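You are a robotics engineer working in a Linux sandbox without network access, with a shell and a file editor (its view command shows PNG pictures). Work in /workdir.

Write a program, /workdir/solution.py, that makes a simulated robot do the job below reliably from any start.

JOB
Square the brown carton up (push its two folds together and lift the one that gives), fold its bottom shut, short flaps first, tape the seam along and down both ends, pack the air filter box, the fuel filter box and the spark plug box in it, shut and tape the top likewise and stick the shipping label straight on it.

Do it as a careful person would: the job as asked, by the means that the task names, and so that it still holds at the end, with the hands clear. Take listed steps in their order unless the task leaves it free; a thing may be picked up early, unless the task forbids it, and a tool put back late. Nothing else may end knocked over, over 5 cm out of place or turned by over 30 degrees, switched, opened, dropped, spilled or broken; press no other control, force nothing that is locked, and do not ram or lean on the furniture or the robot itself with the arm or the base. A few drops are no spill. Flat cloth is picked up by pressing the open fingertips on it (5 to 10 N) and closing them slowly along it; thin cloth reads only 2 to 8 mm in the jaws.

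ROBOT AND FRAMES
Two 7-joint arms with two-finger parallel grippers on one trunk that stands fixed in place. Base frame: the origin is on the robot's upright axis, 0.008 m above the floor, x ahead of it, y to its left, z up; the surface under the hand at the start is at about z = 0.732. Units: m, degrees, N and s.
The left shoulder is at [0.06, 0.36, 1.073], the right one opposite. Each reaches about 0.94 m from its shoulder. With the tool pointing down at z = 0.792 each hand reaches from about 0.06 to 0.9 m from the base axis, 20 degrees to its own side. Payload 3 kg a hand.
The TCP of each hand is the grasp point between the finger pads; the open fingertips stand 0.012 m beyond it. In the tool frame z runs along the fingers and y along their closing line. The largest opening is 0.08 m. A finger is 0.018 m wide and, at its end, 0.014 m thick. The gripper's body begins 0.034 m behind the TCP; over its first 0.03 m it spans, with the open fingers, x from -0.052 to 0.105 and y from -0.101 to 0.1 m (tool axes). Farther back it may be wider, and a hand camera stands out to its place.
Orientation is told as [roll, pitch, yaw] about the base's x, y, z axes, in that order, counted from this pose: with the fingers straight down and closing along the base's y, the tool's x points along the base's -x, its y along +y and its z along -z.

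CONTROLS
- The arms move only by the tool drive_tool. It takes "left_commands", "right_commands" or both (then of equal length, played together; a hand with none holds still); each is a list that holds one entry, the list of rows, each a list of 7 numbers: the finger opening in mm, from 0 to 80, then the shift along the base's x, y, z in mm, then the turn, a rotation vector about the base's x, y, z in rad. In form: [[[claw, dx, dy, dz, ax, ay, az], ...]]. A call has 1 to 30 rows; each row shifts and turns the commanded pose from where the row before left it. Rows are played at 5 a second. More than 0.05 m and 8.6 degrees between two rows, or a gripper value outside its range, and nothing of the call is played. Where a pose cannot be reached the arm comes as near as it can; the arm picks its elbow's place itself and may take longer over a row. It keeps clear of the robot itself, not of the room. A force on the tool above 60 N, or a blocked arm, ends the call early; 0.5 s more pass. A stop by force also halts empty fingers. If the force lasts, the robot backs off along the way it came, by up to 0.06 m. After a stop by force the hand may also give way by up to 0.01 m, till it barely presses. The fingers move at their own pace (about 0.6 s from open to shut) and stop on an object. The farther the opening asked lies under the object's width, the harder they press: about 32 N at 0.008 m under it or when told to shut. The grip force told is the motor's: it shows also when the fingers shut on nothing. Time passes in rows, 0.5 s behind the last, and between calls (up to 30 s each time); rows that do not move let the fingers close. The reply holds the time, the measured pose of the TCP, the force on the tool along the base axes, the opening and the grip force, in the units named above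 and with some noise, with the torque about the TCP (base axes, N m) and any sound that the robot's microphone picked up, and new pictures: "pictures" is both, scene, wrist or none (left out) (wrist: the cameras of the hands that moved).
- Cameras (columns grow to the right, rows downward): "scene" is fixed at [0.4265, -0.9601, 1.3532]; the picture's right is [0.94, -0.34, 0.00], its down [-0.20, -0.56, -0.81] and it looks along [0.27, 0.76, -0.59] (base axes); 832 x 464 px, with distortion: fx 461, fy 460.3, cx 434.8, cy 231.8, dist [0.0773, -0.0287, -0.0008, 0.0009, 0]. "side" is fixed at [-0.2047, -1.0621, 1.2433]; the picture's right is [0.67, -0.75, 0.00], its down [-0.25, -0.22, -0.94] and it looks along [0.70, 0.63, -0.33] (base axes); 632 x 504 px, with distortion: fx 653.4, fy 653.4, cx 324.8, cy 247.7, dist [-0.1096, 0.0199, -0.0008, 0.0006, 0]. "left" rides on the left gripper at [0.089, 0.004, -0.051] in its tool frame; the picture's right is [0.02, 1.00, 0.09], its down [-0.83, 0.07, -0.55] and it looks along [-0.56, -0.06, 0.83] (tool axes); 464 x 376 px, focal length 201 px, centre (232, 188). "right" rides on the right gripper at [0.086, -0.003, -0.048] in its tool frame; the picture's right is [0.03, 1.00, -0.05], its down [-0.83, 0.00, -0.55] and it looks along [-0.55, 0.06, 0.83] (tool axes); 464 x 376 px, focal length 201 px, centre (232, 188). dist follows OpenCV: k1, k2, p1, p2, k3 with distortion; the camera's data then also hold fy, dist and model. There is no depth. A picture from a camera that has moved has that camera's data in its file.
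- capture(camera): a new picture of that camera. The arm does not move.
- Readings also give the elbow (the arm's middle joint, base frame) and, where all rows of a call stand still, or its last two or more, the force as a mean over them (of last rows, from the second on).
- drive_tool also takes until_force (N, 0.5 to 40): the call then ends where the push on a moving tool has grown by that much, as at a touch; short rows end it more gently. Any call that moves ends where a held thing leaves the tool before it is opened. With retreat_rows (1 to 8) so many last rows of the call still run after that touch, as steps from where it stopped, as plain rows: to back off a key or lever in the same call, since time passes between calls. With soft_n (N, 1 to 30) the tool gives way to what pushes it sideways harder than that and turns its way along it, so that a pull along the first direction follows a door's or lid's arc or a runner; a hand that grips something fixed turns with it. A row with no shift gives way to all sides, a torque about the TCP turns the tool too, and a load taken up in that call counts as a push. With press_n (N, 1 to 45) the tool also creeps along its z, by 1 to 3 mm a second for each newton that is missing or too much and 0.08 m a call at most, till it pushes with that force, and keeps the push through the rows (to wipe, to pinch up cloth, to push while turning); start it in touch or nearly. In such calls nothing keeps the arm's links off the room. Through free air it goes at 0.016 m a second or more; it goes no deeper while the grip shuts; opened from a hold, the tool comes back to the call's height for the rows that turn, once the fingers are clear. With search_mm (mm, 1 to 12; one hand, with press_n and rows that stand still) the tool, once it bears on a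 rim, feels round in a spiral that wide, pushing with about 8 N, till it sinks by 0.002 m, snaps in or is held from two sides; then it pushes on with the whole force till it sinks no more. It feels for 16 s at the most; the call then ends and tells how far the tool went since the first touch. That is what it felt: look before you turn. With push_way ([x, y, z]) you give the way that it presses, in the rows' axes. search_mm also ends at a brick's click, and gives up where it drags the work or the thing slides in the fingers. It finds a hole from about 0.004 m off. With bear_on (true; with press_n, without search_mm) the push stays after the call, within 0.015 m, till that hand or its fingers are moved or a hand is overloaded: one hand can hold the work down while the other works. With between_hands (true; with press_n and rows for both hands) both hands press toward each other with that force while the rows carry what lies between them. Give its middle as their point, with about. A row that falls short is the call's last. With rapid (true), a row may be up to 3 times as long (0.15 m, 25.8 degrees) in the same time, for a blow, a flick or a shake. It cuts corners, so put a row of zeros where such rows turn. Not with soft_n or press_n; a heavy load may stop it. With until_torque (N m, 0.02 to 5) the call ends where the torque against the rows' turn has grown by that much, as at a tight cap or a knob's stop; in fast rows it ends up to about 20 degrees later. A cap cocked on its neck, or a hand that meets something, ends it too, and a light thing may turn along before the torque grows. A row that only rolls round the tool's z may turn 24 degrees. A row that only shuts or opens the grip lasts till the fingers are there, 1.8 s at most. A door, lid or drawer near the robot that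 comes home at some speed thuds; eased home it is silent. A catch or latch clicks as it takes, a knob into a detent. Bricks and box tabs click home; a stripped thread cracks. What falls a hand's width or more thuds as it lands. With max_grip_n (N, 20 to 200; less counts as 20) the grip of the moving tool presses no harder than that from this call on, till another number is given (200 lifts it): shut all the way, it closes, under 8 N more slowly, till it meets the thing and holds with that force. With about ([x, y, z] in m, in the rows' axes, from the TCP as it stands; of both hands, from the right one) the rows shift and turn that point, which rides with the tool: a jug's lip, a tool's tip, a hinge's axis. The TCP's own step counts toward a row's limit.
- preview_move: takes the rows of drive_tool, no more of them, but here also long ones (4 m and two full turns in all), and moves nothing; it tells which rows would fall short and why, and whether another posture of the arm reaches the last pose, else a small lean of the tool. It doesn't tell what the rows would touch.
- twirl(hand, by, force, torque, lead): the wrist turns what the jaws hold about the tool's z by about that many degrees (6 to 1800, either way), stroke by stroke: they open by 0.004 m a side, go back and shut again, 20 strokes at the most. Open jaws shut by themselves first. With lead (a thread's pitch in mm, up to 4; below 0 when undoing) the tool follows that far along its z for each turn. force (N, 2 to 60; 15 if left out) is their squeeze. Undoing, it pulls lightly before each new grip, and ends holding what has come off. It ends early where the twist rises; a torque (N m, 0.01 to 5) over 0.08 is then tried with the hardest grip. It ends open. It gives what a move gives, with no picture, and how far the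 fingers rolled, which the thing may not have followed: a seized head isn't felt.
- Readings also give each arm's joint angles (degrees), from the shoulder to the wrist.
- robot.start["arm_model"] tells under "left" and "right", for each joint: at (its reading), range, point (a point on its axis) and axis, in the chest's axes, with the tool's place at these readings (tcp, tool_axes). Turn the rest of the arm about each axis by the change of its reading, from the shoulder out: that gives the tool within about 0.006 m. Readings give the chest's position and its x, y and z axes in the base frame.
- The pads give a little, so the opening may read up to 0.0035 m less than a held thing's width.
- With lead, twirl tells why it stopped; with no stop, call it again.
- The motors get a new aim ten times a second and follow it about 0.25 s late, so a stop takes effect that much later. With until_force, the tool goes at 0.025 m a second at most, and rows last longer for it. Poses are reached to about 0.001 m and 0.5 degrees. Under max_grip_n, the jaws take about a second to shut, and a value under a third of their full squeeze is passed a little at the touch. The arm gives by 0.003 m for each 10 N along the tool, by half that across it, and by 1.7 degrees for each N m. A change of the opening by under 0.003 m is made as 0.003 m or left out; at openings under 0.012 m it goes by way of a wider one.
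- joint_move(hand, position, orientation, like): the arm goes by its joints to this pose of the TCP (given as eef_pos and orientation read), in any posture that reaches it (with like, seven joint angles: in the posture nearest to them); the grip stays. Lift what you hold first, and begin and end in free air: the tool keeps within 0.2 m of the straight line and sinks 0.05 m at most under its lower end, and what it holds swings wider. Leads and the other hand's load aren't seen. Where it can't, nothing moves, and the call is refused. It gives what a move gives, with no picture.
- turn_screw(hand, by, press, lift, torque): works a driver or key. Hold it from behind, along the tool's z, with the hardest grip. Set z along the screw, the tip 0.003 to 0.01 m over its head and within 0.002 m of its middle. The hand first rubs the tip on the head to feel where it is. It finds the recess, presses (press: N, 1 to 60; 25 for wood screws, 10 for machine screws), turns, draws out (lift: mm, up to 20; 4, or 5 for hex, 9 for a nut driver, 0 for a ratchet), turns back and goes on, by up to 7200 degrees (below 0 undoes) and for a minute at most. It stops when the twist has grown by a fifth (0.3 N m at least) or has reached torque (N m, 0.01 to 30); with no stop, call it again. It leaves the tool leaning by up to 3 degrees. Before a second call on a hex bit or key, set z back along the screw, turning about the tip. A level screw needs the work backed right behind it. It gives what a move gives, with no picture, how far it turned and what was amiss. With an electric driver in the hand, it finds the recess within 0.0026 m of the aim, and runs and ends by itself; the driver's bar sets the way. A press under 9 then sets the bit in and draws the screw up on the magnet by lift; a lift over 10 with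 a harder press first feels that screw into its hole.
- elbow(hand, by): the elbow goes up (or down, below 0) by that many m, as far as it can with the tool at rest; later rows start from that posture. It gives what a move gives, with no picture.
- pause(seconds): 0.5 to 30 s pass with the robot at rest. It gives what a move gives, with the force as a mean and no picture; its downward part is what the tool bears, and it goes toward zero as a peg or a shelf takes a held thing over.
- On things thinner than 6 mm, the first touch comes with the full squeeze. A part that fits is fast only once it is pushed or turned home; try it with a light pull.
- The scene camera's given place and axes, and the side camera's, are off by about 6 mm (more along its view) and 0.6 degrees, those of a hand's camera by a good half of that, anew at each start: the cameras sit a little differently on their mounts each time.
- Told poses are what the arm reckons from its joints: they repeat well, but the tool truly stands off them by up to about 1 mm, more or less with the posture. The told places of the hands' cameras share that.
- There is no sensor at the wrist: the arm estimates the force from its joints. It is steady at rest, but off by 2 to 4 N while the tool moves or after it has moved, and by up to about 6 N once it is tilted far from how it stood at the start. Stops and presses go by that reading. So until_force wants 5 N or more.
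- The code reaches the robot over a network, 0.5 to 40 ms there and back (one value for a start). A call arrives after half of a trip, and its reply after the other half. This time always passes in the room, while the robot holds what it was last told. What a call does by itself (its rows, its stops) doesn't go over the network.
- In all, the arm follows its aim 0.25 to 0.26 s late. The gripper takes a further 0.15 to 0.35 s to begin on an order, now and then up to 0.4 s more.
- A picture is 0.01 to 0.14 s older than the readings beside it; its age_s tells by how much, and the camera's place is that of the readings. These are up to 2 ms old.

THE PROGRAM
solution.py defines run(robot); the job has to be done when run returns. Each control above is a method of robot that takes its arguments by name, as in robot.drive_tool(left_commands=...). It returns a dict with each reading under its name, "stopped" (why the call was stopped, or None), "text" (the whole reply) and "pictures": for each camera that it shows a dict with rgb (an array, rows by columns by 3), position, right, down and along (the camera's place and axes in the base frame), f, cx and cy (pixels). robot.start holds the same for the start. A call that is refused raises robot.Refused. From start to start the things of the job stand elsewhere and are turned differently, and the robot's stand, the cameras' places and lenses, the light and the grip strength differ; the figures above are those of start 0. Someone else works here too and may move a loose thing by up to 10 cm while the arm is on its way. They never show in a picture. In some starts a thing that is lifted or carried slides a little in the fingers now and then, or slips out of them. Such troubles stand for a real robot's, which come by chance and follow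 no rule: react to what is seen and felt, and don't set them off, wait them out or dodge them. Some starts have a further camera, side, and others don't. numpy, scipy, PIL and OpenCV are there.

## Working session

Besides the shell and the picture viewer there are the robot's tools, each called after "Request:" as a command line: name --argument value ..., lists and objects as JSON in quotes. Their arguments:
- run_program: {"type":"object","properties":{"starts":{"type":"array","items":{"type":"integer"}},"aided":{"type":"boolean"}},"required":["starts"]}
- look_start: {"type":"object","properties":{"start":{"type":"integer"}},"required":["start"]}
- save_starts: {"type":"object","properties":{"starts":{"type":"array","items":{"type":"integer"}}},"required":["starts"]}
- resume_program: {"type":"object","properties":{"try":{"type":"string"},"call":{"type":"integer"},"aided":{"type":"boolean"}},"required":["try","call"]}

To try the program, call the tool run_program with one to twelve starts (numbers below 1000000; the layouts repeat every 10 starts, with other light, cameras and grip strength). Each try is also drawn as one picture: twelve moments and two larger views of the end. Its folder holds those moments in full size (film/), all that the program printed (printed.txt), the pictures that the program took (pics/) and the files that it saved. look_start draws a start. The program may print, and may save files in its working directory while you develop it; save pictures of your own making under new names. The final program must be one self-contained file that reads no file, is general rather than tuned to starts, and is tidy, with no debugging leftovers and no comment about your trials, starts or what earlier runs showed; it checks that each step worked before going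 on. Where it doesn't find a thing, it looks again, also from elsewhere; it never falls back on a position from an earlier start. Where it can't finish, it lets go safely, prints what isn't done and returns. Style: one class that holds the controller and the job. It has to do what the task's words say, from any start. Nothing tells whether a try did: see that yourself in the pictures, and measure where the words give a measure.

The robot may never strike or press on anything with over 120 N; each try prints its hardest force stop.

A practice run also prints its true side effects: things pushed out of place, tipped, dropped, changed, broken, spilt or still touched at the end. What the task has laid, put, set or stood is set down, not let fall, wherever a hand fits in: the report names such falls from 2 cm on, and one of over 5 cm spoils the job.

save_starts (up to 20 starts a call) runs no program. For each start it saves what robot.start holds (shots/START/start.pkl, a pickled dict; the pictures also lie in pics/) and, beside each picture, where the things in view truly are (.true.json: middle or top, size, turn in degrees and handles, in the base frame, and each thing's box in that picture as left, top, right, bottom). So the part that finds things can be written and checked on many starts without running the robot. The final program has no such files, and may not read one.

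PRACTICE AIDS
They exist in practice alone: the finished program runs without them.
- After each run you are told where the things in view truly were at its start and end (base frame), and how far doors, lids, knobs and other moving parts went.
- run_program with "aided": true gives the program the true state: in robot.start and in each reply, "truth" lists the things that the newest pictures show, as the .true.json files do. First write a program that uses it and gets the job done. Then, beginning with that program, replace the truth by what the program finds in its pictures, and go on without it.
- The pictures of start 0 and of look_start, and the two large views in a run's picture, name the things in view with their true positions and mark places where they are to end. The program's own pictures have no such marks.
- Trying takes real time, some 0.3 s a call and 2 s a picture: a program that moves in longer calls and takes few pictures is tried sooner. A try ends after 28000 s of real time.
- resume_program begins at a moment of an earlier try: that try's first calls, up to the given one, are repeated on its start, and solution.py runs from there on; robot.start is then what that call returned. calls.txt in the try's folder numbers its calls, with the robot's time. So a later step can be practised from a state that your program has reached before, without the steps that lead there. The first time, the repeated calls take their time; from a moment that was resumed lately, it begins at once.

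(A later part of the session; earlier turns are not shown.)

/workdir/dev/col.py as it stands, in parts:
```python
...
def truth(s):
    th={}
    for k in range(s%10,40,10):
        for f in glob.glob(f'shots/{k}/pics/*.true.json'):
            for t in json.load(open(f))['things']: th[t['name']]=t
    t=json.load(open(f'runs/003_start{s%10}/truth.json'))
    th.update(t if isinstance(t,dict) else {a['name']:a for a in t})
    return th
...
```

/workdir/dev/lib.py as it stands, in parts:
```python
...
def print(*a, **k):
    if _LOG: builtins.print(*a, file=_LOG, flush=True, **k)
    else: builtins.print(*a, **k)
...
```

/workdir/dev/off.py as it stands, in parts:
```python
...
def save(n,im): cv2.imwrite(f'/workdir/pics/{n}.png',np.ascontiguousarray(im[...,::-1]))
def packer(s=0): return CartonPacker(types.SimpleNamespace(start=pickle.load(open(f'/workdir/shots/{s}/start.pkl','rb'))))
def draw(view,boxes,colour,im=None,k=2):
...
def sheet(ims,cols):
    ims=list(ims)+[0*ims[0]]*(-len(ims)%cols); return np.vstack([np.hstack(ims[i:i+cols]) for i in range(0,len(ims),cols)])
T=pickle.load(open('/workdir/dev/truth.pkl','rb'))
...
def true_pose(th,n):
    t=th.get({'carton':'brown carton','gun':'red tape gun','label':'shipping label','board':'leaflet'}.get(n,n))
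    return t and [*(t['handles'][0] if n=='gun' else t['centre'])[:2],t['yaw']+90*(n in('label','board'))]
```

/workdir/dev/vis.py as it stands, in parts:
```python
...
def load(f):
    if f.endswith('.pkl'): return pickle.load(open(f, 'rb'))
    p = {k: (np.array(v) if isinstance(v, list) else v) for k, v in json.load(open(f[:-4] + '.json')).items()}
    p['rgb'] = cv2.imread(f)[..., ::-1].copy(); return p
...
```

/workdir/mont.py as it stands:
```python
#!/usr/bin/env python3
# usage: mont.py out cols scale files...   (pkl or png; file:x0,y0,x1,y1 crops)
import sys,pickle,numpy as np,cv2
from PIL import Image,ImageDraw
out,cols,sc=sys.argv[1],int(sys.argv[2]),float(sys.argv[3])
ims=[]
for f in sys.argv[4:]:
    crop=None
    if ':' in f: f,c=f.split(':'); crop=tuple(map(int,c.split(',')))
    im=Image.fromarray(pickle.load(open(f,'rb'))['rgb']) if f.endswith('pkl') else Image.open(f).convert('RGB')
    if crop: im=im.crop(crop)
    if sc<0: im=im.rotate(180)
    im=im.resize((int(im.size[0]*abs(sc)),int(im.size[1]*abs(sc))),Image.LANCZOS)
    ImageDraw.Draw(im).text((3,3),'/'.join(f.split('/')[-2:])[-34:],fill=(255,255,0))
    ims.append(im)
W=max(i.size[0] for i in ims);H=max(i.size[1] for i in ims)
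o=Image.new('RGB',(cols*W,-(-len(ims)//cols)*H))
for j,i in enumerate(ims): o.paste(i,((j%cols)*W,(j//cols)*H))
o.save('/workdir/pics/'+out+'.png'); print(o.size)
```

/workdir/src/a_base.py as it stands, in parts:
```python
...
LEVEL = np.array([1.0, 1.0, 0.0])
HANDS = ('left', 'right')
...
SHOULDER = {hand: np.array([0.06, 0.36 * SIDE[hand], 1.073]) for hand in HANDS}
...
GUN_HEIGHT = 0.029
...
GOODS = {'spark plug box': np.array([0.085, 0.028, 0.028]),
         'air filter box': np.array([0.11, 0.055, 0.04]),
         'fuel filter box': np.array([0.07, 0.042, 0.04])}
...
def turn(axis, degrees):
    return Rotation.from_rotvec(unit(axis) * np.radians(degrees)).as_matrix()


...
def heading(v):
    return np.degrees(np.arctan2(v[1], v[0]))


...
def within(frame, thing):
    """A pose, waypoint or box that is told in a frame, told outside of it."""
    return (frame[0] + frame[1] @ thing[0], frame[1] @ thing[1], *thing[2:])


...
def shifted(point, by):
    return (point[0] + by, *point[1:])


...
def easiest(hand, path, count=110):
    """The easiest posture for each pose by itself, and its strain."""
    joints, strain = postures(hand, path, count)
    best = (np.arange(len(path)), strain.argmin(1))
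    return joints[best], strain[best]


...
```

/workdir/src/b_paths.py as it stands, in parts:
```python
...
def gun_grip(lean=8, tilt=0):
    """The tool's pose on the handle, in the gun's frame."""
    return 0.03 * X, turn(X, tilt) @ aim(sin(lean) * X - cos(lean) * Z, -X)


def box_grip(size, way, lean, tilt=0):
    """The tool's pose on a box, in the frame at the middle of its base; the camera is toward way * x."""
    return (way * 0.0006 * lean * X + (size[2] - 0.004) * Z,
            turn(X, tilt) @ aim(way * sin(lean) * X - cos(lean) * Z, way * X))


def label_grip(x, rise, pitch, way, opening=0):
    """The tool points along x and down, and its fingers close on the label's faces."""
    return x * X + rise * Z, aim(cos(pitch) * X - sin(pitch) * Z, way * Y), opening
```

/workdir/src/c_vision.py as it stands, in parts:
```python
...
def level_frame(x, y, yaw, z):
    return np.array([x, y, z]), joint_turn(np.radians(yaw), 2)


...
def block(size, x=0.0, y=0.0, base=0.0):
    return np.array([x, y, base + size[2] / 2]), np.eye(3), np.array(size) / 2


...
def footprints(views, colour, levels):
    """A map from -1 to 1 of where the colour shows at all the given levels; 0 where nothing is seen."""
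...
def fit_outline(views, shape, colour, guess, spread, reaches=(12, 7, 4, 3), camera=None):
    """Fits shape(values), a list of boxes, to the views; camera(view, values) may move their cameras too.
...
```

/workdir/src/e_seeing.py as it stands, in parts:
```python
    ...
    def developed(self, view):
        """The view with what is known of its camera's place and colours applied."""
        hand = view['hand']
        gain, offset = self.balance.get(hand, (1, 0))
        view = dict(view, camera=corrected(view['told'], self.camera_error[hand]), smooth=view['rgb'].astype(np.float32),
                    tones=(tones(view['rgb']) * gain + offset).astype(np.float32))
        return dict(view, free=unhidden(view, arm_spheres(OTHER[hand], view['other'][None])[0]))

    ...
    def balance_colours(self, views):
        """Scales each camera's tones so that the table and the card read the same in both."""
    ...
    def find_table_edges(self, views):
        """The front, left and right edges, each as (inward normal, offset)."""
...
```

View /workdir/start0/pics/000_scene.png

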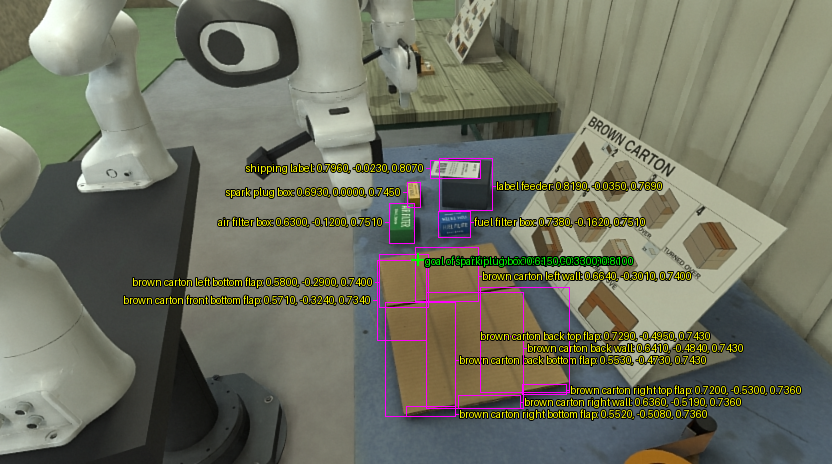

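View /workdir/pics/o.png

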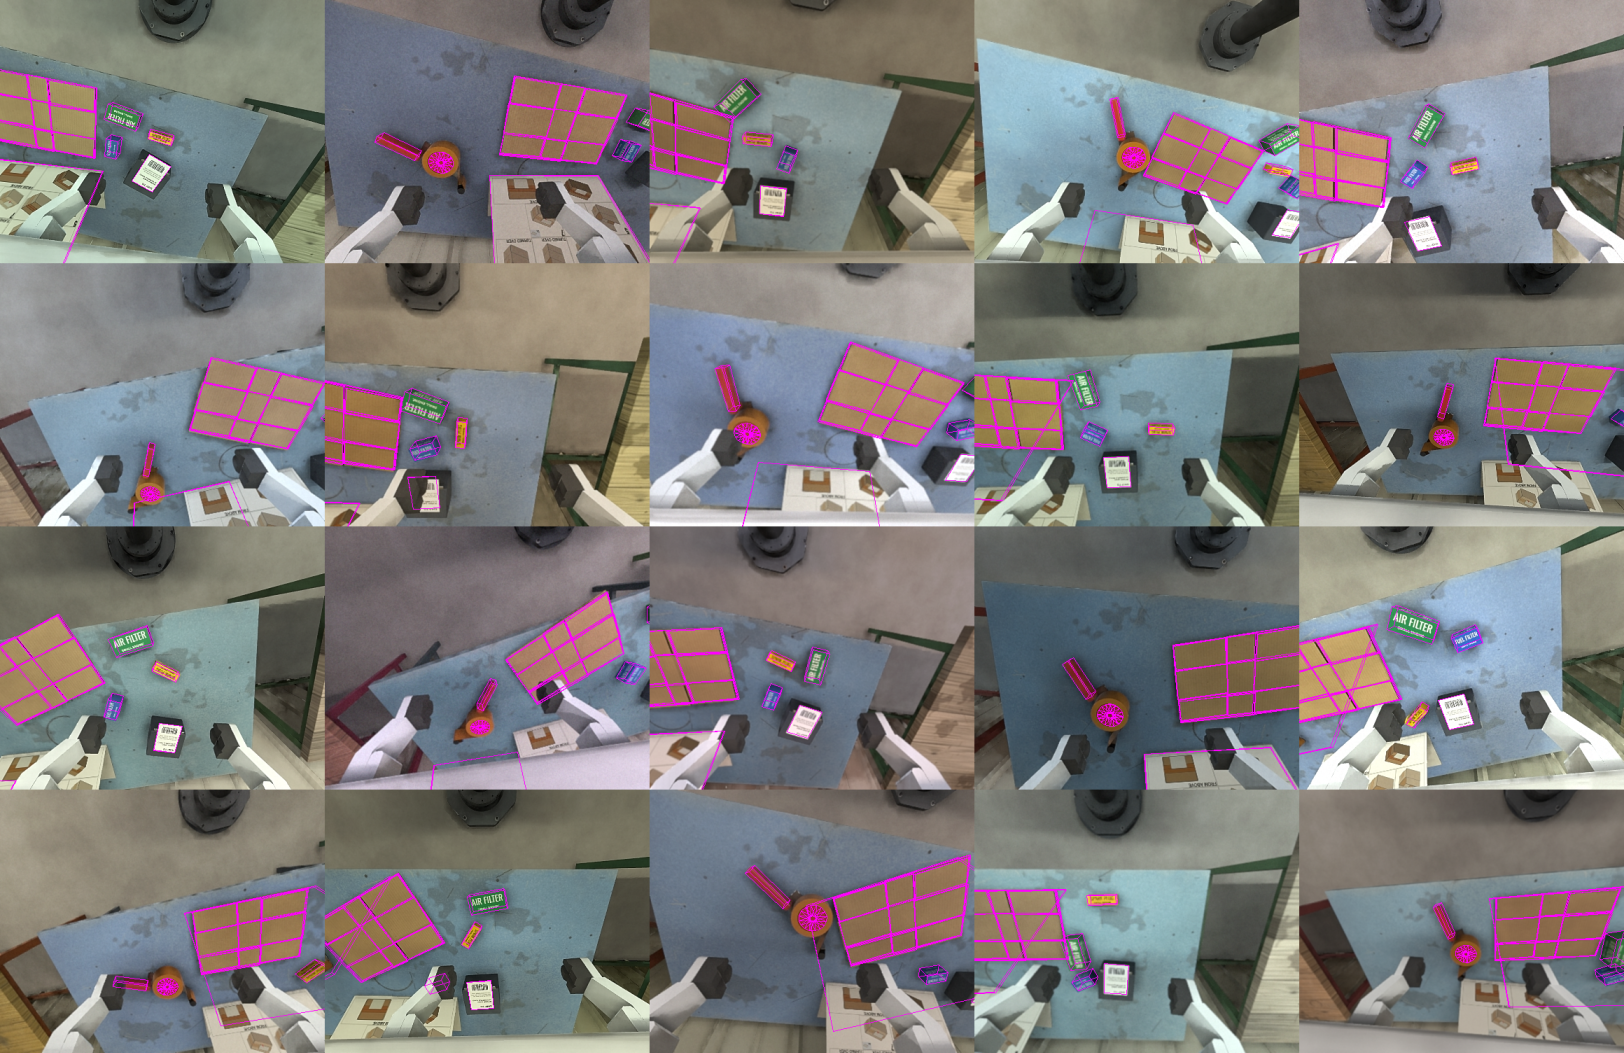

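```bash
cd /workdir && python3 - <<'E'
exec(open('dev/off.py').read())
W=pickle.load(open('dev/worlds.pkl','rb'))
for s in range(10):
    print(s,T[s].get('leaflet'), W[s]['frames']['board'][0], round(heading(W[s]['frames']['board'][1][:,0])))
print(T[0].keys())
E
ls runs/003_start0 runs/046_start10; cat runs/046_start10/calls.txt | head -30
```

```text
0 None [ 0.848 -0.431  0.732] -2
1 None [ 1.003 -0.628  0.744] -7
2 None [ 1.09  -0.37   0.742] 14
3 None [ 1.002 -0.272  0.747] -4
4 None [ 0.586 -0.176  0.745] -3
5 None [ 1.26 -0.6   0.74] 2
6 None [ 0.975 -0.303  0.746] 2
7 None [ 0.613 -0.118  0.737] 8
8 None [ 0.592 -0.458  0.743] 22
9 None [ 0.603 -0.16   0.738] 6
dict_keys(['brown carton', 'air filter box', 'brown carton inside', 'fuel filter box', 'spark plug box', 'shipping label', 'label feeder', 'brown carton back bottom flap', 'brown carton right bottom flap', 'brown carton front bottom flap', 'brown carton left bottom flap', 'brown carton back wall', 'brown carton right wall', 'brown carton left wall', 'brown carton back top flap', 'brown carton right top flap', 'brown carton front top flap', 'brown carton left top flap', 'red tape gun'])
runs/003_start0:
calls.txt
film
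film.png
l.pkl
log.txt
pics
printed.txt
r.pkl
solution.py
truth.json

runs/046_start10:
calls.txt
film
film.png
pics
printed.txt
solution.py
survey.pkl
1 0.1 s capture
2 4.5 s joint_move
3 5.3 s drive_tool
4 5.3 s capture
5 5.3 s capture
6 11.0 s joint_move
7 11.7 s drive_tool
8 11.8 s capture
9 14.4 s joint_move
10 15.2 s drive_tool
11 15.2 s capture
12 16.8 s joint_move
13 17.5 s drive_tool
14 17.5 s capture
15 17.6 s capture
```

```bash
cd /workdir && python3 - <<'E'
exec(open('dev/off.py').read())
V=pickle.load(open('runs/046_start10/survey.pkl','rb'))
save('o',sheet([v['rgb'] for v in V],2))
for s in range(10):
    t=json.load(open(f'runs/003_start{s}/truth.json'))
    def find(o):
        if isinstance(o,dict):
            if o.get('name')=='leaflet': return o
            for v in o.values():
                r=find(v)
                if r: return r
        if isinstance(o,list):
            for v in o:
                r=find(v)
                if r: return r
    print(s,find(t))
print(find(json.load(open('shots/0/pics/000_scene.true.json'))))
E
grep -l leaflet shots/*/pics/*.true.json | head; ls shots
```

```text
0 None
1 None
2 None
3 None
4 None
5 None
6 None
7 None
8 None
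9 None
None
0
1
10
11
12
13
14
15
16
17
18
19
2
20
21
22
23
24
25
26
27
28
29
3
30
31
32
33
34
35
36
37
38
39
4
5
6
7
8
9
```

View /workdir/pics/o.png

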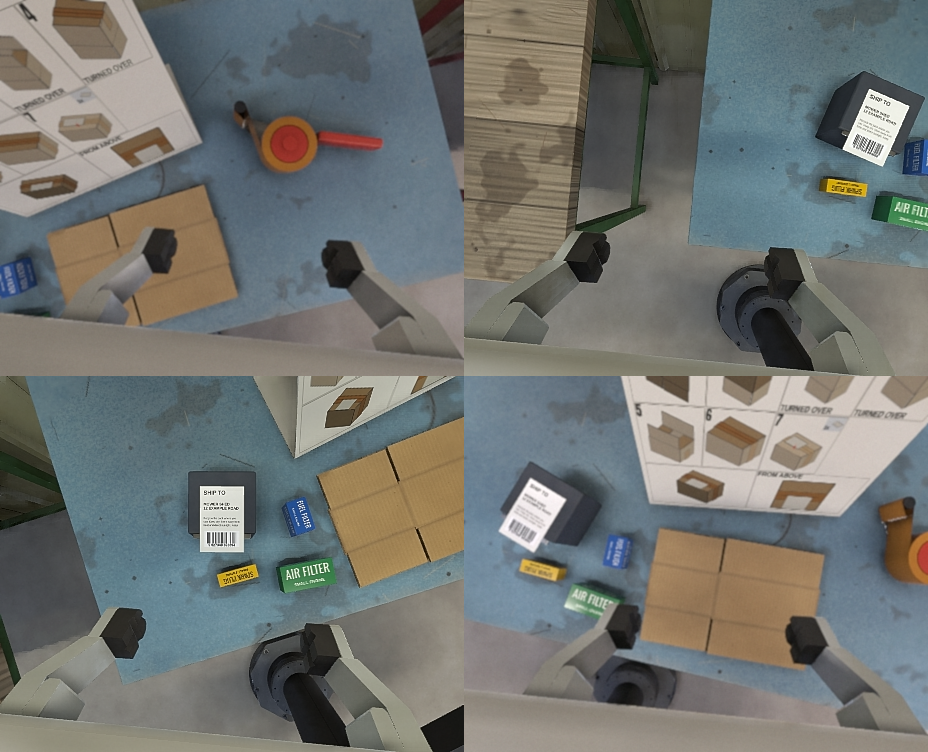

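```bash
cd /workdir && cat > dev/v2.py <<'E'
exec(open('/workdir/dev/off.py').read())
j=packer(10); j.table=0.732
V=[j.developed(v) for v in pickle.load(open('runs/046_start10/survey.pkl','rb'))]
V=j.balance_colours(V); j.find_table_edges(V); print(j.table_edges)
sh=lambda v:[within(level_frame(*v[:3],j.table),within((0*X,turn(Y,v[4])),block((0.004,v[3],0.324))))]
v,share,u=fit_outline(V,sh,'pale',[0.848,-0.433,-1,0.42,35],[0.02,0.02,5,0.03,5]); print(v,share,u)
ims=[draw(w,sh(v),'pale',None,1) for w in V]
ch=[footprints(V,c,[j.table]) for c in('pale','table','card')]
ims+= [cv2.resize(np.dstack([((c+1)*127).astype(np.uint8)]*3)[::-1,::-1],(464,376)) for c in ch[:2]]
save('o',sheet(ims,3))
E
python3 dev/v2.py
```

```text
[(array([ 0.982, -0.191,  0.   ]), np.float64(0.532)), (array([-0.191, -0.982,  0.   ]), np.float64(-0.436)), (array([0.191, 0.982, 0.   ]), np.float64(-0.996))]
[ 0.845 -0.43  -1.498  0.421 30.435] 0.855457227138643 [0.    0.001 0.176 0.001 0.505]
```

View /workdir/pics/o.png

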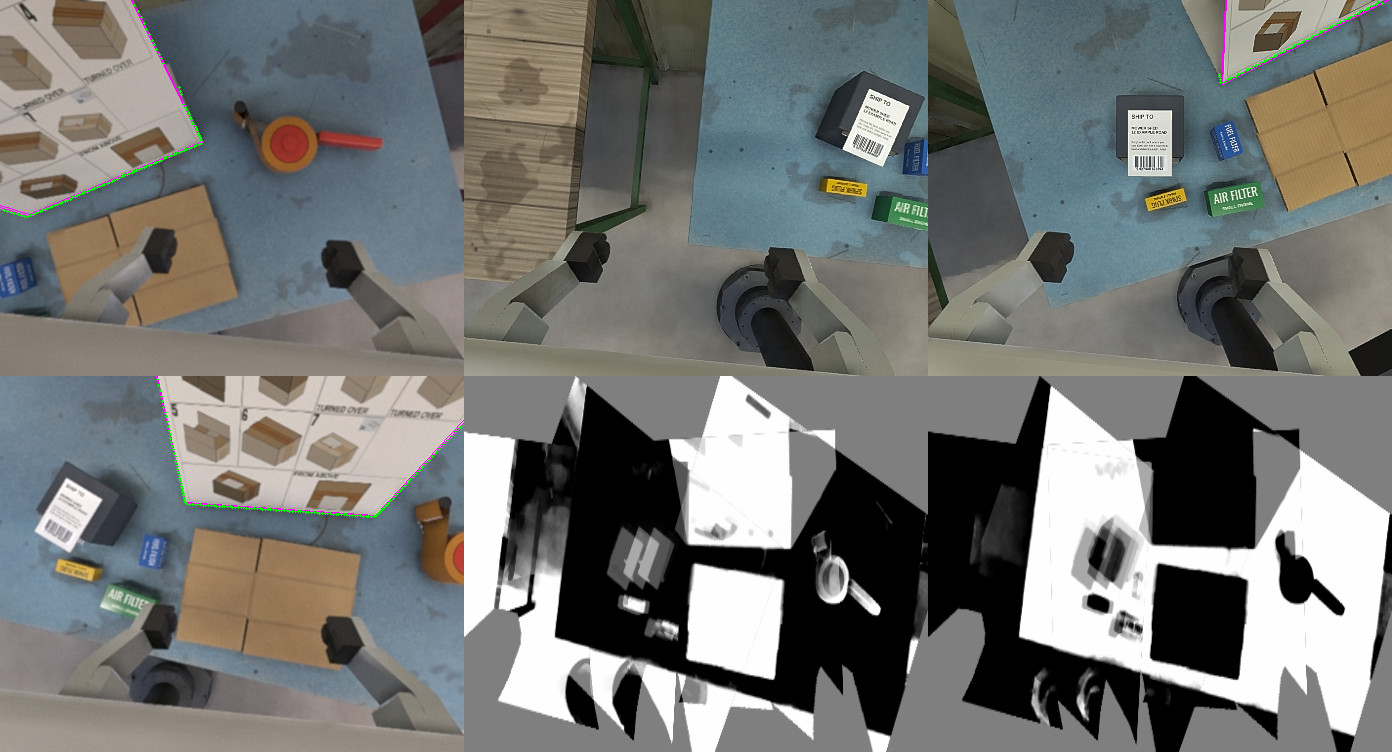

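```bash
cd /workdir && python3 - <<'E'
exec(open('dev/off.py').read())
for s in range(10):
    zt=T[s]['brown carton']['foot_top_z'][0]
    F=level_frame(*true_pose(T[s],'gun'),zt+GUN_HEIGHT); d=(F[0]-SHOULDER['right'])*LEVEL
    C=[(l,t) for l in(8,20,30,40) for t in (0,10,-10,15,-15,20,-20,25,-25,30,-30,35,-35)]
    st=easiest('right',[within(F,gun_grip(*c)) for c in C])[1]
    print(s,'gun',F[0][:2],round(heading(F[1][:,0])),'dist %.3f az %d'%(np.linalg.norm(d),heading(d)),[(c,round(float(x),2)) for c,x in zip(C,st) if x<1.5][:3])
    for n in GOODS:
        F=level_frame(*true_pose(T[s],n),zt)
        C=[(w,l,t) for t in (0,15,-15,25,-25) for l in(27,0,40) for w in(1,-1) ]
        st=easiest('left',[within(F,box_grip(GOODS[n],*c)) for c in C])[1]
        if min(st[:2])>0.3: print('     ',n,F[0][:2],round(heading(F[1][:,0])),[(c,round(float(x),2)) for c,x in zip(C,st) if x<1.5][:3])
    F=level_frame(*true_pose(T[s],'label'),zt+0.075)
    C=[(p,w) for p in (35,40,45,50) for w in(1,-1)]
    print('      label',F[0][:2],round(heading(F[1][:,0])),easiest('left',[within(F,label_grip(-0.045,0.025,*c)) for c in C])[1].round(2))
E
cat dev/e25.py dev/e27.py dev/e28.py | head -70
```

```text
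0 gun [ 0.708 -0.922] 58 dist 0.858 az -40 [((8, -25), 0.07), ((8, -30), 0.0), ((8, -35), 0.0)]
      fuel filter box [ 0.738 -0.162] 170 [((-1, 40, 0), 0.59), ((-1, 27, 15), 0.14), ((-1, 40, 15), 0.2)]
      label [ 0.796 -0.023] -29 [0.1  0.07 0.   0.   0.   0.   0.   0.  ]
1 gun [ 0.588 -0.763] 14 dist 0.664 az -37 [((8, 0), 0.0), ((8, 10), 0.0), ((8, -10), 0.0)]
      spark plug box [ 0.736 -0.163] -96 [((1, 27, 15), 0.38), ((1, 40, 15), 0.49), ((1, 27, 25), 0.01)]
      fuel filter box [ 0.798 -0.079] -23 [((1, 27, 0), 1.12), ((1, 40, 0), 0.21), ((1, 40, 15), 0.47)]
      label [ 0.918 -0.122] -7 [inf inf inf inf inf inf inf inf]
def lab(b, n):
    b.snap('scene', n + 's'); b.snap('left', n + 'l'); L = b.truth['shipping label']; o = b.last
    print(n, {k: v for k, v in L.items() if k not in ('box', 'name')}, 'F', o['left_ft_force'], o['left_eef_pos'], o['left_finger_gap'], [k for k in b.truth if 'label' in k])
def run(robot):
    b = Bot(robot); restore(b, '038_start16', 128); zt = 0.746
    b.snap('scene'); L = b.truth['shipping label']; c = np.array(L['centre']); G = rot(Z, L['yaw']); d = G[:, 1] * np.sign(G[0, 1]); s = np.cross(Z, d)
    a = np.radians(35); R = frame(d * np.cos(a) - Z * np.sin(a), s); P = c - 0.052 * d + 0.002 * Z
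    jmq(b, 'left', P - 0.03 * d + 0.1 * Z, R, (P, R)); b.show()
    b.go(left=(P - 0.03 * d + 0.04 * Z, R, 30)); lab(b, 'a')
    b.go(left=(P - 0.03 * d, R, 30), step=0.01); lab(b, 'b')
    b.go(left=(P, R, 30), step=0.005); lab(b, 'c')
    b.go(left=(P, R, 0), hold=2); lab(b, 'd')
    mark(b, 'pinched', P=P, R=R, d=d)
    b.go(left=(P + 0.02 * Z, R, 0), step=0.005, hold=2); lab(b, 'e')
    b.go(left=(P + 0.05 * Z, R, 0), step=0.005, hold=2); lab(b, 'f')
    b.go(left=(P + 0.13 * Z, R, 0), step=0.005, hold=2); lab(b, 'g')
    mark(b, 'lifted')
def lab(b, n):
    b.snap('scene', n + 's'); b.snap('left', n + 'l'); L = b.truth['shipping label']; o = b.last
    print(n, {k: v for k, v in L.items() if k not in ('box', 'name', 'size')}, 'F', o['left_ft_force'], o['left_eef_pos'], o['left_finger_gap'], o['right_ft_force'])
def run(robot):
    b = Bot(robot); restore(b, '041_start16', 151); zt = 0.746
    C, R, th = carton_frame(b); d = R[:, 0]; s = np.cross(Z, d); H = C + 0.0522 * Z + 0.025 * s; print(H)
    def T(p, x, z, g=0): a = np.radians(p); return H + x * d + z * Z, frame(d * np.cos(a) - Z * np.sin(a), s), g
    def Pr(x, z, l=25, g=30): a = np.radians(l); R = frame(-d * np.sin(a) * 0 + s * np.sin(a) - Z * np.cos(a), s); return H + x * d + z * Z - R @ [-0.0087, 0, 0.0117], R, g
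    def P2(x, z, g=30): return H + x * d + (z + 0.0117) * Z, frame(-Z, d), g
    b.go(left=(b.cmd['left'][0] + 0.12 * Z, None)); b.go(right=([0.55, -0.4, 1.0], None))
    b.go(left=T(40, -0.025, 0.12))
    b.go(left=[T(40, -0.025, 0.085), T(40, -0.044, 0.06), T(40, -0.054, 0.04)], step=0.005); lab(b, 'a')
    jmq(b, 'right', P2(0.04, 0.05)[0] - 0.15 * s, P2(0, 0)[1], P2(0.04, 0)); b.go(right=P2(0.04, 0.03)); b.go(right=P2(0.04, -0.005), step=0.004, hold=1); lab(b, 'b'); b.show()
    mark(b, 'held')
    b.go(left=T(40, -0.054, 0.04, 16), hold=2); lab(b, 'c')
    for k in range(1, 9):
        b.go(left=T(40, -0.054 - 0.003 * k, 0.04, 16), step=0.002, hold=2); print(k, b.F('left'), b.F('right'), b.pose('left')[0])
    lab(b, 'd')
    b.go(left=T(40, -0.12, 0.05, 16), step=0.004); lab(b, 'e')
    mark(b, 'off')
    b.go(left=T(40, -0.18, 0.09, 80))
    b.go(right=P2(0.04, 0.02), step=0.004); lab(b, 'f')
    for x in (0, -0.04):
        b.go(right=[P2(x, 0.03), P2(x, -0.005)], step=0.004, hold=2); b.go(right=P2(x, 0.03), step=0.004); lab(b, 'g' if x == 0 else 'h')
    b.go(right=P2(0, 0.13)); carton_frame(b); b.snap('right', 'z')
def run(robot):
    b = Bot(robot); restore(b, '039_start16', 162); zt = 0.746
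    P = np.array([0.62, -0.2, 1.05]); R = frame(-Z, -Y)
    b.go(left=(b.cmd['left'][0] + 0.1 * Z + 0.1 * Y, None), right=(b.cmd['right'][0] + 0.1 * Z, None))
    jmq(b, 'right', P, R)
    jmq(b, 'left', *look(b, 'left', P + 0.33 * Y + 0.06 * Z, P - 0.06 * Z, -Z)); p = b.snap('left', 'x'); pickle.dump(b.pose('right'), open('xp.pkl', 'wb'))
    b.go(right=(P, frame(-Z, -X))); p = b.snap('left', 'y'); pickle.dump(b.pose('right'), open('yp.pkl', 'wb'))Traceback (most recent call last):
  File "<stdin>", line 4, in <module>
TypeError: Value after * must be an iterable, not NoneType
```

```bash
cd /workdir && python3 - <<'E'
exec(open('dev/off.py').read())
W=pickle.load(open('dev/worlds.pkl','rb'))
for s in range(10):
    fr=W[s]['frames']
    F=shifted(fr['gun'],GUN_HEIGHT*Z); d=(F[0]-SHOULDER['right'])*LEVEL
    C=[(l,t) for l in(8,20,30,40) for t in (0,10,-10,15,-15,20,-20,25,-25,30,-30,35,-35)]
    st=easiest('right',[within(F,gun_grip(*c)) for c in C])[1]
    print(s,'gun',F[0][:2],round(heading(F[1][:,0])),'dist %.3f az %d'%(np.linalg.norm(d),heading(d)),[(c,round(float(x),2)) for c,x in zip(C,st) if x<1.5][:2])
    for n in GOODS:
        F=fr[n]
        C=[(w,l,t) for t in (0,15,-15,25,-25) for l in(27,0,40) for w in(1,-1) ]
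        st=np.min([easiest(h,[within(F,box_grip(GOODS[n],*c)) for c in C])[1] for h in HANDS],0)
        if min(st[:2])>0.3: print('     ',n,F[0][:2],round(heading(F[1][:,0])),[(c,round(float(x),2)) for c,x in zip(C,st) if x<1.5][:3])
    F=shifted(fr['label'],0.075*Z)
    C=[(p,w) for p in (35,40,45) for w in(1,-1)]
    print('      label',F[0][:2],round(heading(F[1][:,0])),*[easiest(h,[within(F,label_grip(-0.045,0.025,*c)) for c in C])[1].round(2) for h in HANDS])
E
```

```text
0 gun [ 0.713 -0.922] 59 dist 0.862 az -40 [((8, -25), 0.28), ((8, -30), 0.01)]
      label [ 0.795 -0.027] -29 [0.09 0.07 0.   0.   0.   0.  ] [0.01 0.   0.   0.01 0.   0.  ]
1 gun [ 0.588 -0.761] 14 dist 0.663 az -37 [((8, 0), 0.0), ((8, 10), 0.0)]
      label [ 0.915 -0.124] -8 [inf inf inf inf inf inf] [0.   0.03 0.   0.   0.04 0.  ]
2 gun [ 0.886 -0.473] -16 dist 0.834 az -7 [((30, 0), 0.01), ((30, 10), 0.01)]
      label [0.936 0.181] 11 [0.03 0.01 0.   0.   0.   0.08] [inf inf inf inf inf inf]
3 gun [ 0.696 -0.536] 8 dist 0.660 az -15 [((8, 0), 0.0), ((8, 10), 0.0)]
      label [0.903 0.194] -179 [inf inf inf inf inf inf] [inf inf inf inf inf inf]
4 gun [ 0.719 -0.539] -15 dist 0.683 az -15 [((8, 0), 0.0), ((8, 10), 0.0)]
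      label [0.87  0.174] -177 [inf inf inf inf inf inf] [inf inf inf inf inf inf]
5 gun [ 0.851 -0.522] -28 dist 0.808 az -11 [((8, 15), 1.46), ((8, 20), 0.59)]
      label [0.905 0.227] -5 [0. 0. 0. 0. 0. 0.] [inf inf inf inf inf inf]
6 gun [ 0.675 -0.679] 24 dist 0.693 az -27 [((8, 0), 0.0), ((8, 10), 0.0)]
      label [0.859 0.214] 158 [inf inf inf inf inf inf] [inf inf inf inf inf inf]
7 gun [ 0.891 -0.531] 76 dist 0.848 az -11 [((8, -20), 0.07), ((8, -25), 0.0)]
      spark plug box [0.894 0.147] -42 [((1, 27, 25), 0.66), ((1, 40, 25), 1.28)]
      label [0.846 0.285] 10 [0. 0. 0. 0. 0. 0.] [inf inf inf inf inf inf]
8 gun [ 0.616 -0.751] 46 dist 0.680 az -35 [((8, 0), 0.0), ((8, 10), 0.0)]
      fuel filter box [ 0.89  -0.195] -74 [((1, 0, 15), 0.61), ((-1, 0, 15), 0.62), ((1, 27, 25), 0.0)]
      label [ 0.899 -0.035] -180 [inf inf inf inf inf inf] [inf inf inf inf inf inf]
9 gun [ 0.7   -0.513] 21 dist 0.658 az -13 [((8, 0), 0.0), ((8, 10), 0.0)]
      fuel filter box [0.903 0.114] -60 []
      label [0.843 0.234] 1 [0.01 0.01 0.   0.   0.   0.  ] [inf inf inf inf inf inf]
```

```bash
cd /workdir && ls runs/028_start16 runs/035_start16 runs/037_start16 runs/038_start16 | tr '\n' ' '; grep -h "roller" runs/037_start16/log.txt | cut -c1-200; cat dev/flap.py dev/e18.py
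```

```text
runs/028_start16: aright.pkl ascene.pkl bright.pkl bscene.pkl calls.txt cright.pkl cscene.pkl film film.png log.txt pics printed.txt solution.py state_131.pkl  runs/035_start16: calls.txt film film.png log.txt pics printed.txt r0.pkl r1.pkl r2.pkl r3.pkl r4.pkl r5.pkl r6.pkl s0.pkl s1.pkl s2.pkl s3.pkl s4.pkl s5.pkl s6.pkl solution.py  runs/037_start16: ascene.pkl bleft.pkl bscene.pkl calls.txt cscene.pkl dscene.pkl film film.png log.txt pics printed.txt solution.py state_101.pkl state_107.pkl state_112.pkl state_91.pkl  runs/038_start16: calls.txt far.pkl film film.png g.pkl log.txt near.pkl pics printed.txt solution.py sscene.pkl state_128.pkl [92] wall roller [-128.9    1.2  -51.2] psi 94.1 F [8.1, 1.1, -4.4] T [-0.2, -0.92, 0.39] gap 0.022 58.8 L [-5.7, 4.5, 24.8] 0.9366
[93] up roller [-128.8    2.5   -5.9] psi 94.1 F [4.7, 0.3, -5.6] T [-0.34, -0.89, -0.05] gap 0.022 58.5 L [-5.9, 4.5, 24.8] 0.9366
[94] top roller [-20.1   1.3  11.4] psi 96.3 F [4.5, 1.5, 4.0] T [-0.13, 0.21, 0.52] gap 0.022 59.2 L [-5.0, 4.1, 24.2] 0.9366
[96] top roller [41.8  0.7 13.8] psi 39.7 F [2.6, 2.3, 4.9] T [-0.46, -1.02, 0.29] gap 0.0218 59.0 L [0.9, -0.4, -2.4] 0.9838
[102] end roller [105.1   1.8  13.6] psi 39.8 F [4.1, 2.5, 5.4] T [-0.61, -1.04, 0.46] gap 0.0218 59.3 L [-3.5, 3.6, 15.4] 0.9392
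[103] corner roller [129.1   0.5  -6.3] psi 41.8 F [2.3, 1.3, -4.2] T [-0.07, 0.22, 0.54] gap 0.022 59.0 L [-3.4, 3.2, 15.6] 0.9392
[104] dz -0.012 roller [123.5   0.6 -14.2] psi 42.6 F [-0.1, 3.5, -4.0] T [0.26, 0.66, 0.5] gap 0.022 59.5 L [-1.6, 2.0, 15.2] 0.9392
[105] dz -0.03 roller [123.3   0.6 -31.8] psi 42.6 F [-0.3, 2.5, -4.2] T [0.22, 0.61, 0.59] gap 0.022 59.3 L [-1.3, 1.7, 15.1] 0.9392
[106] dz -0.045 roller [123.5   0.3 -46.8] psi 42.5 F [-0.6, 3.7, -3.8] T [0.05, 0.55, 0.52] gap 0.022 58.9 L [-1.0, 1.5, 15.0] 0.9392
[108] psi 48 roller [123.6   0.2 -45.7] psi 48.0 F [0.4, 3.6, -5.1] T [0.0, 0.38, 0.27] gap 0.022 59.0 L [-0.9, 1.4, 14.9] 0.9392
[109] psi 54 roller [126.1   1.3 -46.7] psi 54.7 F [-2.6, 4.0, -4.4] T [-0.02, 0.7, 0.1] gap 0.022 58.7 L [-0.4, 1.4, 14.8] 0.9392
[110] psi 60 roller [128.    1.  -46.9] psi 61.1 F [-4.4, 3.3, -4.0] T [-0.03, 0.96, 0.09] gap 0.0218 59.0 L [0.9, 0.8, 14.5] 0.939
[111] psi 66 roller [129.7   0.6 -45.4] psi 67.2 F [-6.1, 5.6, -2.2] T [0.16, 0.99, 0.06] gap 0.022 59.1 L [2.5, 0.2, 14.1] 0.939
def flap_pose(H, out, du, dz, lean=20, xdir=-X):
    t = np.radians(lean); z = -np.cos(t) * Z - np.sin(t) * out; x = np.cross(Z, out); x = x * np.sign(x @ xdir)
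    R = frame(z, x); yin = -np.cos(t) * out + np.sin(t) * Z
    return H + out * du + dz * Z - 0.0117 * z - 0.04 * yin, R, 80
def on_flap(phi, r=0.028, lean=20):
    t = np.radians(phi); l = np.radians(lean); k = 0.0125 * (phi < 90 - lean); r += k
    return -r * np.sin(t) + 0.0017 * np.cos(t) + k * np.cos(l), r * np.cos(t) + 0.0017 * np.sin(t) - k * np.sin(l)
def off_flap(phi, r=0.05, lean=20):
    t = np.radians(phi); return r * np.sin(t) - 0.0017 * np.cos(t), r * np.cos(t) + 0.0017 * np.sin(t)
def flap_pose(H, out, du, dz, lean=20, xdir=-X):
    t = np.radians(lean); z = -np.cos(t) * Z - np.sin(t) * out; x = np.cross(Z, out); x = x * np.sign(x @ xdir)
    R = frame(z, x); yin = -np.cos(t) * out + np.sin(t) * Z
    return H + out * du + dz * Z - 0.0117 * z - 0.04 * yin, R, 80
def on_flap(phi, r=0.028, lean=20):
    t = np.radians(phi); l = np.radians(lean); k = 0.0125 * (phi < 90 - lean); r += k
    return -r * np.sin(t) + 0.0017 * np.cos(t) + k * np.cos(l), r * np.cos(t) + 0.0017 * np.sin(t) - k * np.sin(l)
def run(robot):
    b = Bot(robot); restore(b, '023_start16', 62); zt = 0.746
    C, R, th = carton_frame(b); u = R[:, 0]; w = np.cross(Z, u)
    b.go(left=(b.cmd['left'][0] + 0.05 * Z - 0.12 * u, None))
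    P = C - 0.0767 * w + 0.108 * Z; Rg = frame(-Z, u)
    jmq(b, 'right', P + 0.08 * Z, Rg); b.go(right=(P, Rg, 40), step=0.02); b.go(right=(P, Rg, 0), hold=2, max_grip_n=20)
    C1 = np.array([0.66, -0.08, C[2]]); A = 66
    b.go(right=[(C + (C1 - C) * k + rot(Z, A * k) @ (P - C) + 0.001 * Z, rot(Z, A * k) @ Rg, 0) for k in np.linspace(0, 1, 23)], hold=2)
    brief(b); carton_frame(b, 'yawed', name='y')
    b.go(right=(None, None, 40), hold=2, max_grip_n=200); b.go(right=(b.cmd['right'][0] + 0.08 * Z, None))
    C, R, th = carton_frame(b, 'free'); u = R[:, 0]; w = np.cross(Z, u); H = C + 0.0505 * Z
    both = lambda L, **k: b.go(left=[flap_pose(H + 0.0767 * w, w, *a) for a in L], right=[flap_pose(H - 0.0767 * w, -w, *a) for a in L], **k)
    for h, sd in (('left', 1), ('right', -1)): jmq(b, h, *flap_pose(H + 0.0767 * w * sd, w * sd, 0.07, 0.12)[:2])
    both([(0.05, 0.045)], hold=2); brief(b)
    both([on_flap(p, 0.032) for p in range(0, 101, 10)], step=0.008, hold=2); brief(b); carton_frame(b, name='a')
    b.wait(20)
    both([on_flap(p, 0.032) for p in range(90, 30, -10)] + [(0.06, 0.13)], step=0.01)
    C, R, th = carton_frame(b, 'free', name='c'); u = R[:, 0]; H = C + 0.0522 * Z; t = -u; w = np.cross(Z, u)
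    mark(b, 'long')
    pick_gun(b)
    GP = lambda s, dz, psi: gun_pose(b, H + t * s + dz * Z, t, psi)
    jmq(b, 'left', H + 0.08 * t + 0.1 * Z, frame(-Z, t)); b.go(left=(H + 0.08 * t - 0.001 * Z, None, 80), step=0.008, hold=1)
    jmq(b, 'right', *GP(-0.16, 0.06, 96)[:2], GP(-0.125, -0.045, 96), GP(0, 0.012, 70), GP(0.125, -0.04, 40))
    b.go(right=GP(-0.15, -0.05, 96), hold=2); b.show(); pics(b, 'a', 'scene')
    mark(b, 'ready', H=H, t=t)
    b.go(right=GP(-0.119, -0.05, 96), step=0.004, hold=2); rep(b, 'wall')
    b.go(right=GP(-0.119, -0.004, 96), step=0.005, hold=2); rep(b, 'up')
    b.go(right=[GP(-0.122, 0.005, 96), GP(-0.119, 0.012, 96), GP(-0.110, 0.013, 96), GP(-0.105, 0.009, 96), GP(-0.02, 0.009, 96)], step=0.005, hold=2); rep(b, 'top')
    b.go(left=[(H + 0.08 * t + 0.05 * Z, None, 80), (H + 0.08 * t + 0.06 * Z + 0.2 * w, None, 80)], step=0.015)
    b.go(right=[GP(-0.02 + 0.07 * k, 0.009 - 0.003 * k, 96 - 54 * k) for k in np.linspace(0, 1, 25)], hold=2); rep(b, 'top'); b.show()
    Rh = frame(-Z * np.cos(0.45) - w * np.sin(0.45), -w); Ph = H - 0.04 * t + 0.05 * w
    jmq(b, 'left', Ph + 0.12 * w + 0.07 * Z, Rh); b.go(left=(Ph + 0.04 * Z, Rh, 80)); b.go(left=(Ph + 0.005 * Z, Rh, 80), step=0.005, hold=2); b.show()
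    pics(b, 'b', 'scene,left'); mark(b, 'held')
    b.go(right=GP(0.112, 0.006, 42), step=0.005, hold=2); rep(b, 'end')
    b.go(right=[GP(0.122, 0.008, 42), GP(0.131, 0.004, 42), GP(0.131, -0.006, 42)], step=0.003, hold=2); rep(b, 'corner')
    for dz in (-0.012, -0.03, -0.045):
        b.go(right=GP(0.122, dz, 42), step=0.004, hold=2); rep(b, f'dz {dz}')
    pics(b, 'c', 'scene'); mark(b, 'down'); b.show()
    for psi in (48, 54, 60, 66):
        b.go(right=GP(0.124, -0.045, psi), step=0.004, ang=2, hold=2); rep(b, f'psi {psi}')
        if np.linalg.norm(b.last['right_ft_torque']) > 1.6: break
    pics(b, 'd', 'scene'); mark(b, 'tilted')
```

```bash
cd /workdir && python3 mont.py out 3 1 runs/028_start16/aright.pkl runs/028_start16/cright.pkl runs/038_start16/g.pkl runs/037_start16/ascene.pkl:250,0,714,376 runs/037_start16/bleft.pkl runs/037_start16/cscene.pkl:150,0,614,376
```

```text
(1392, 752)
```

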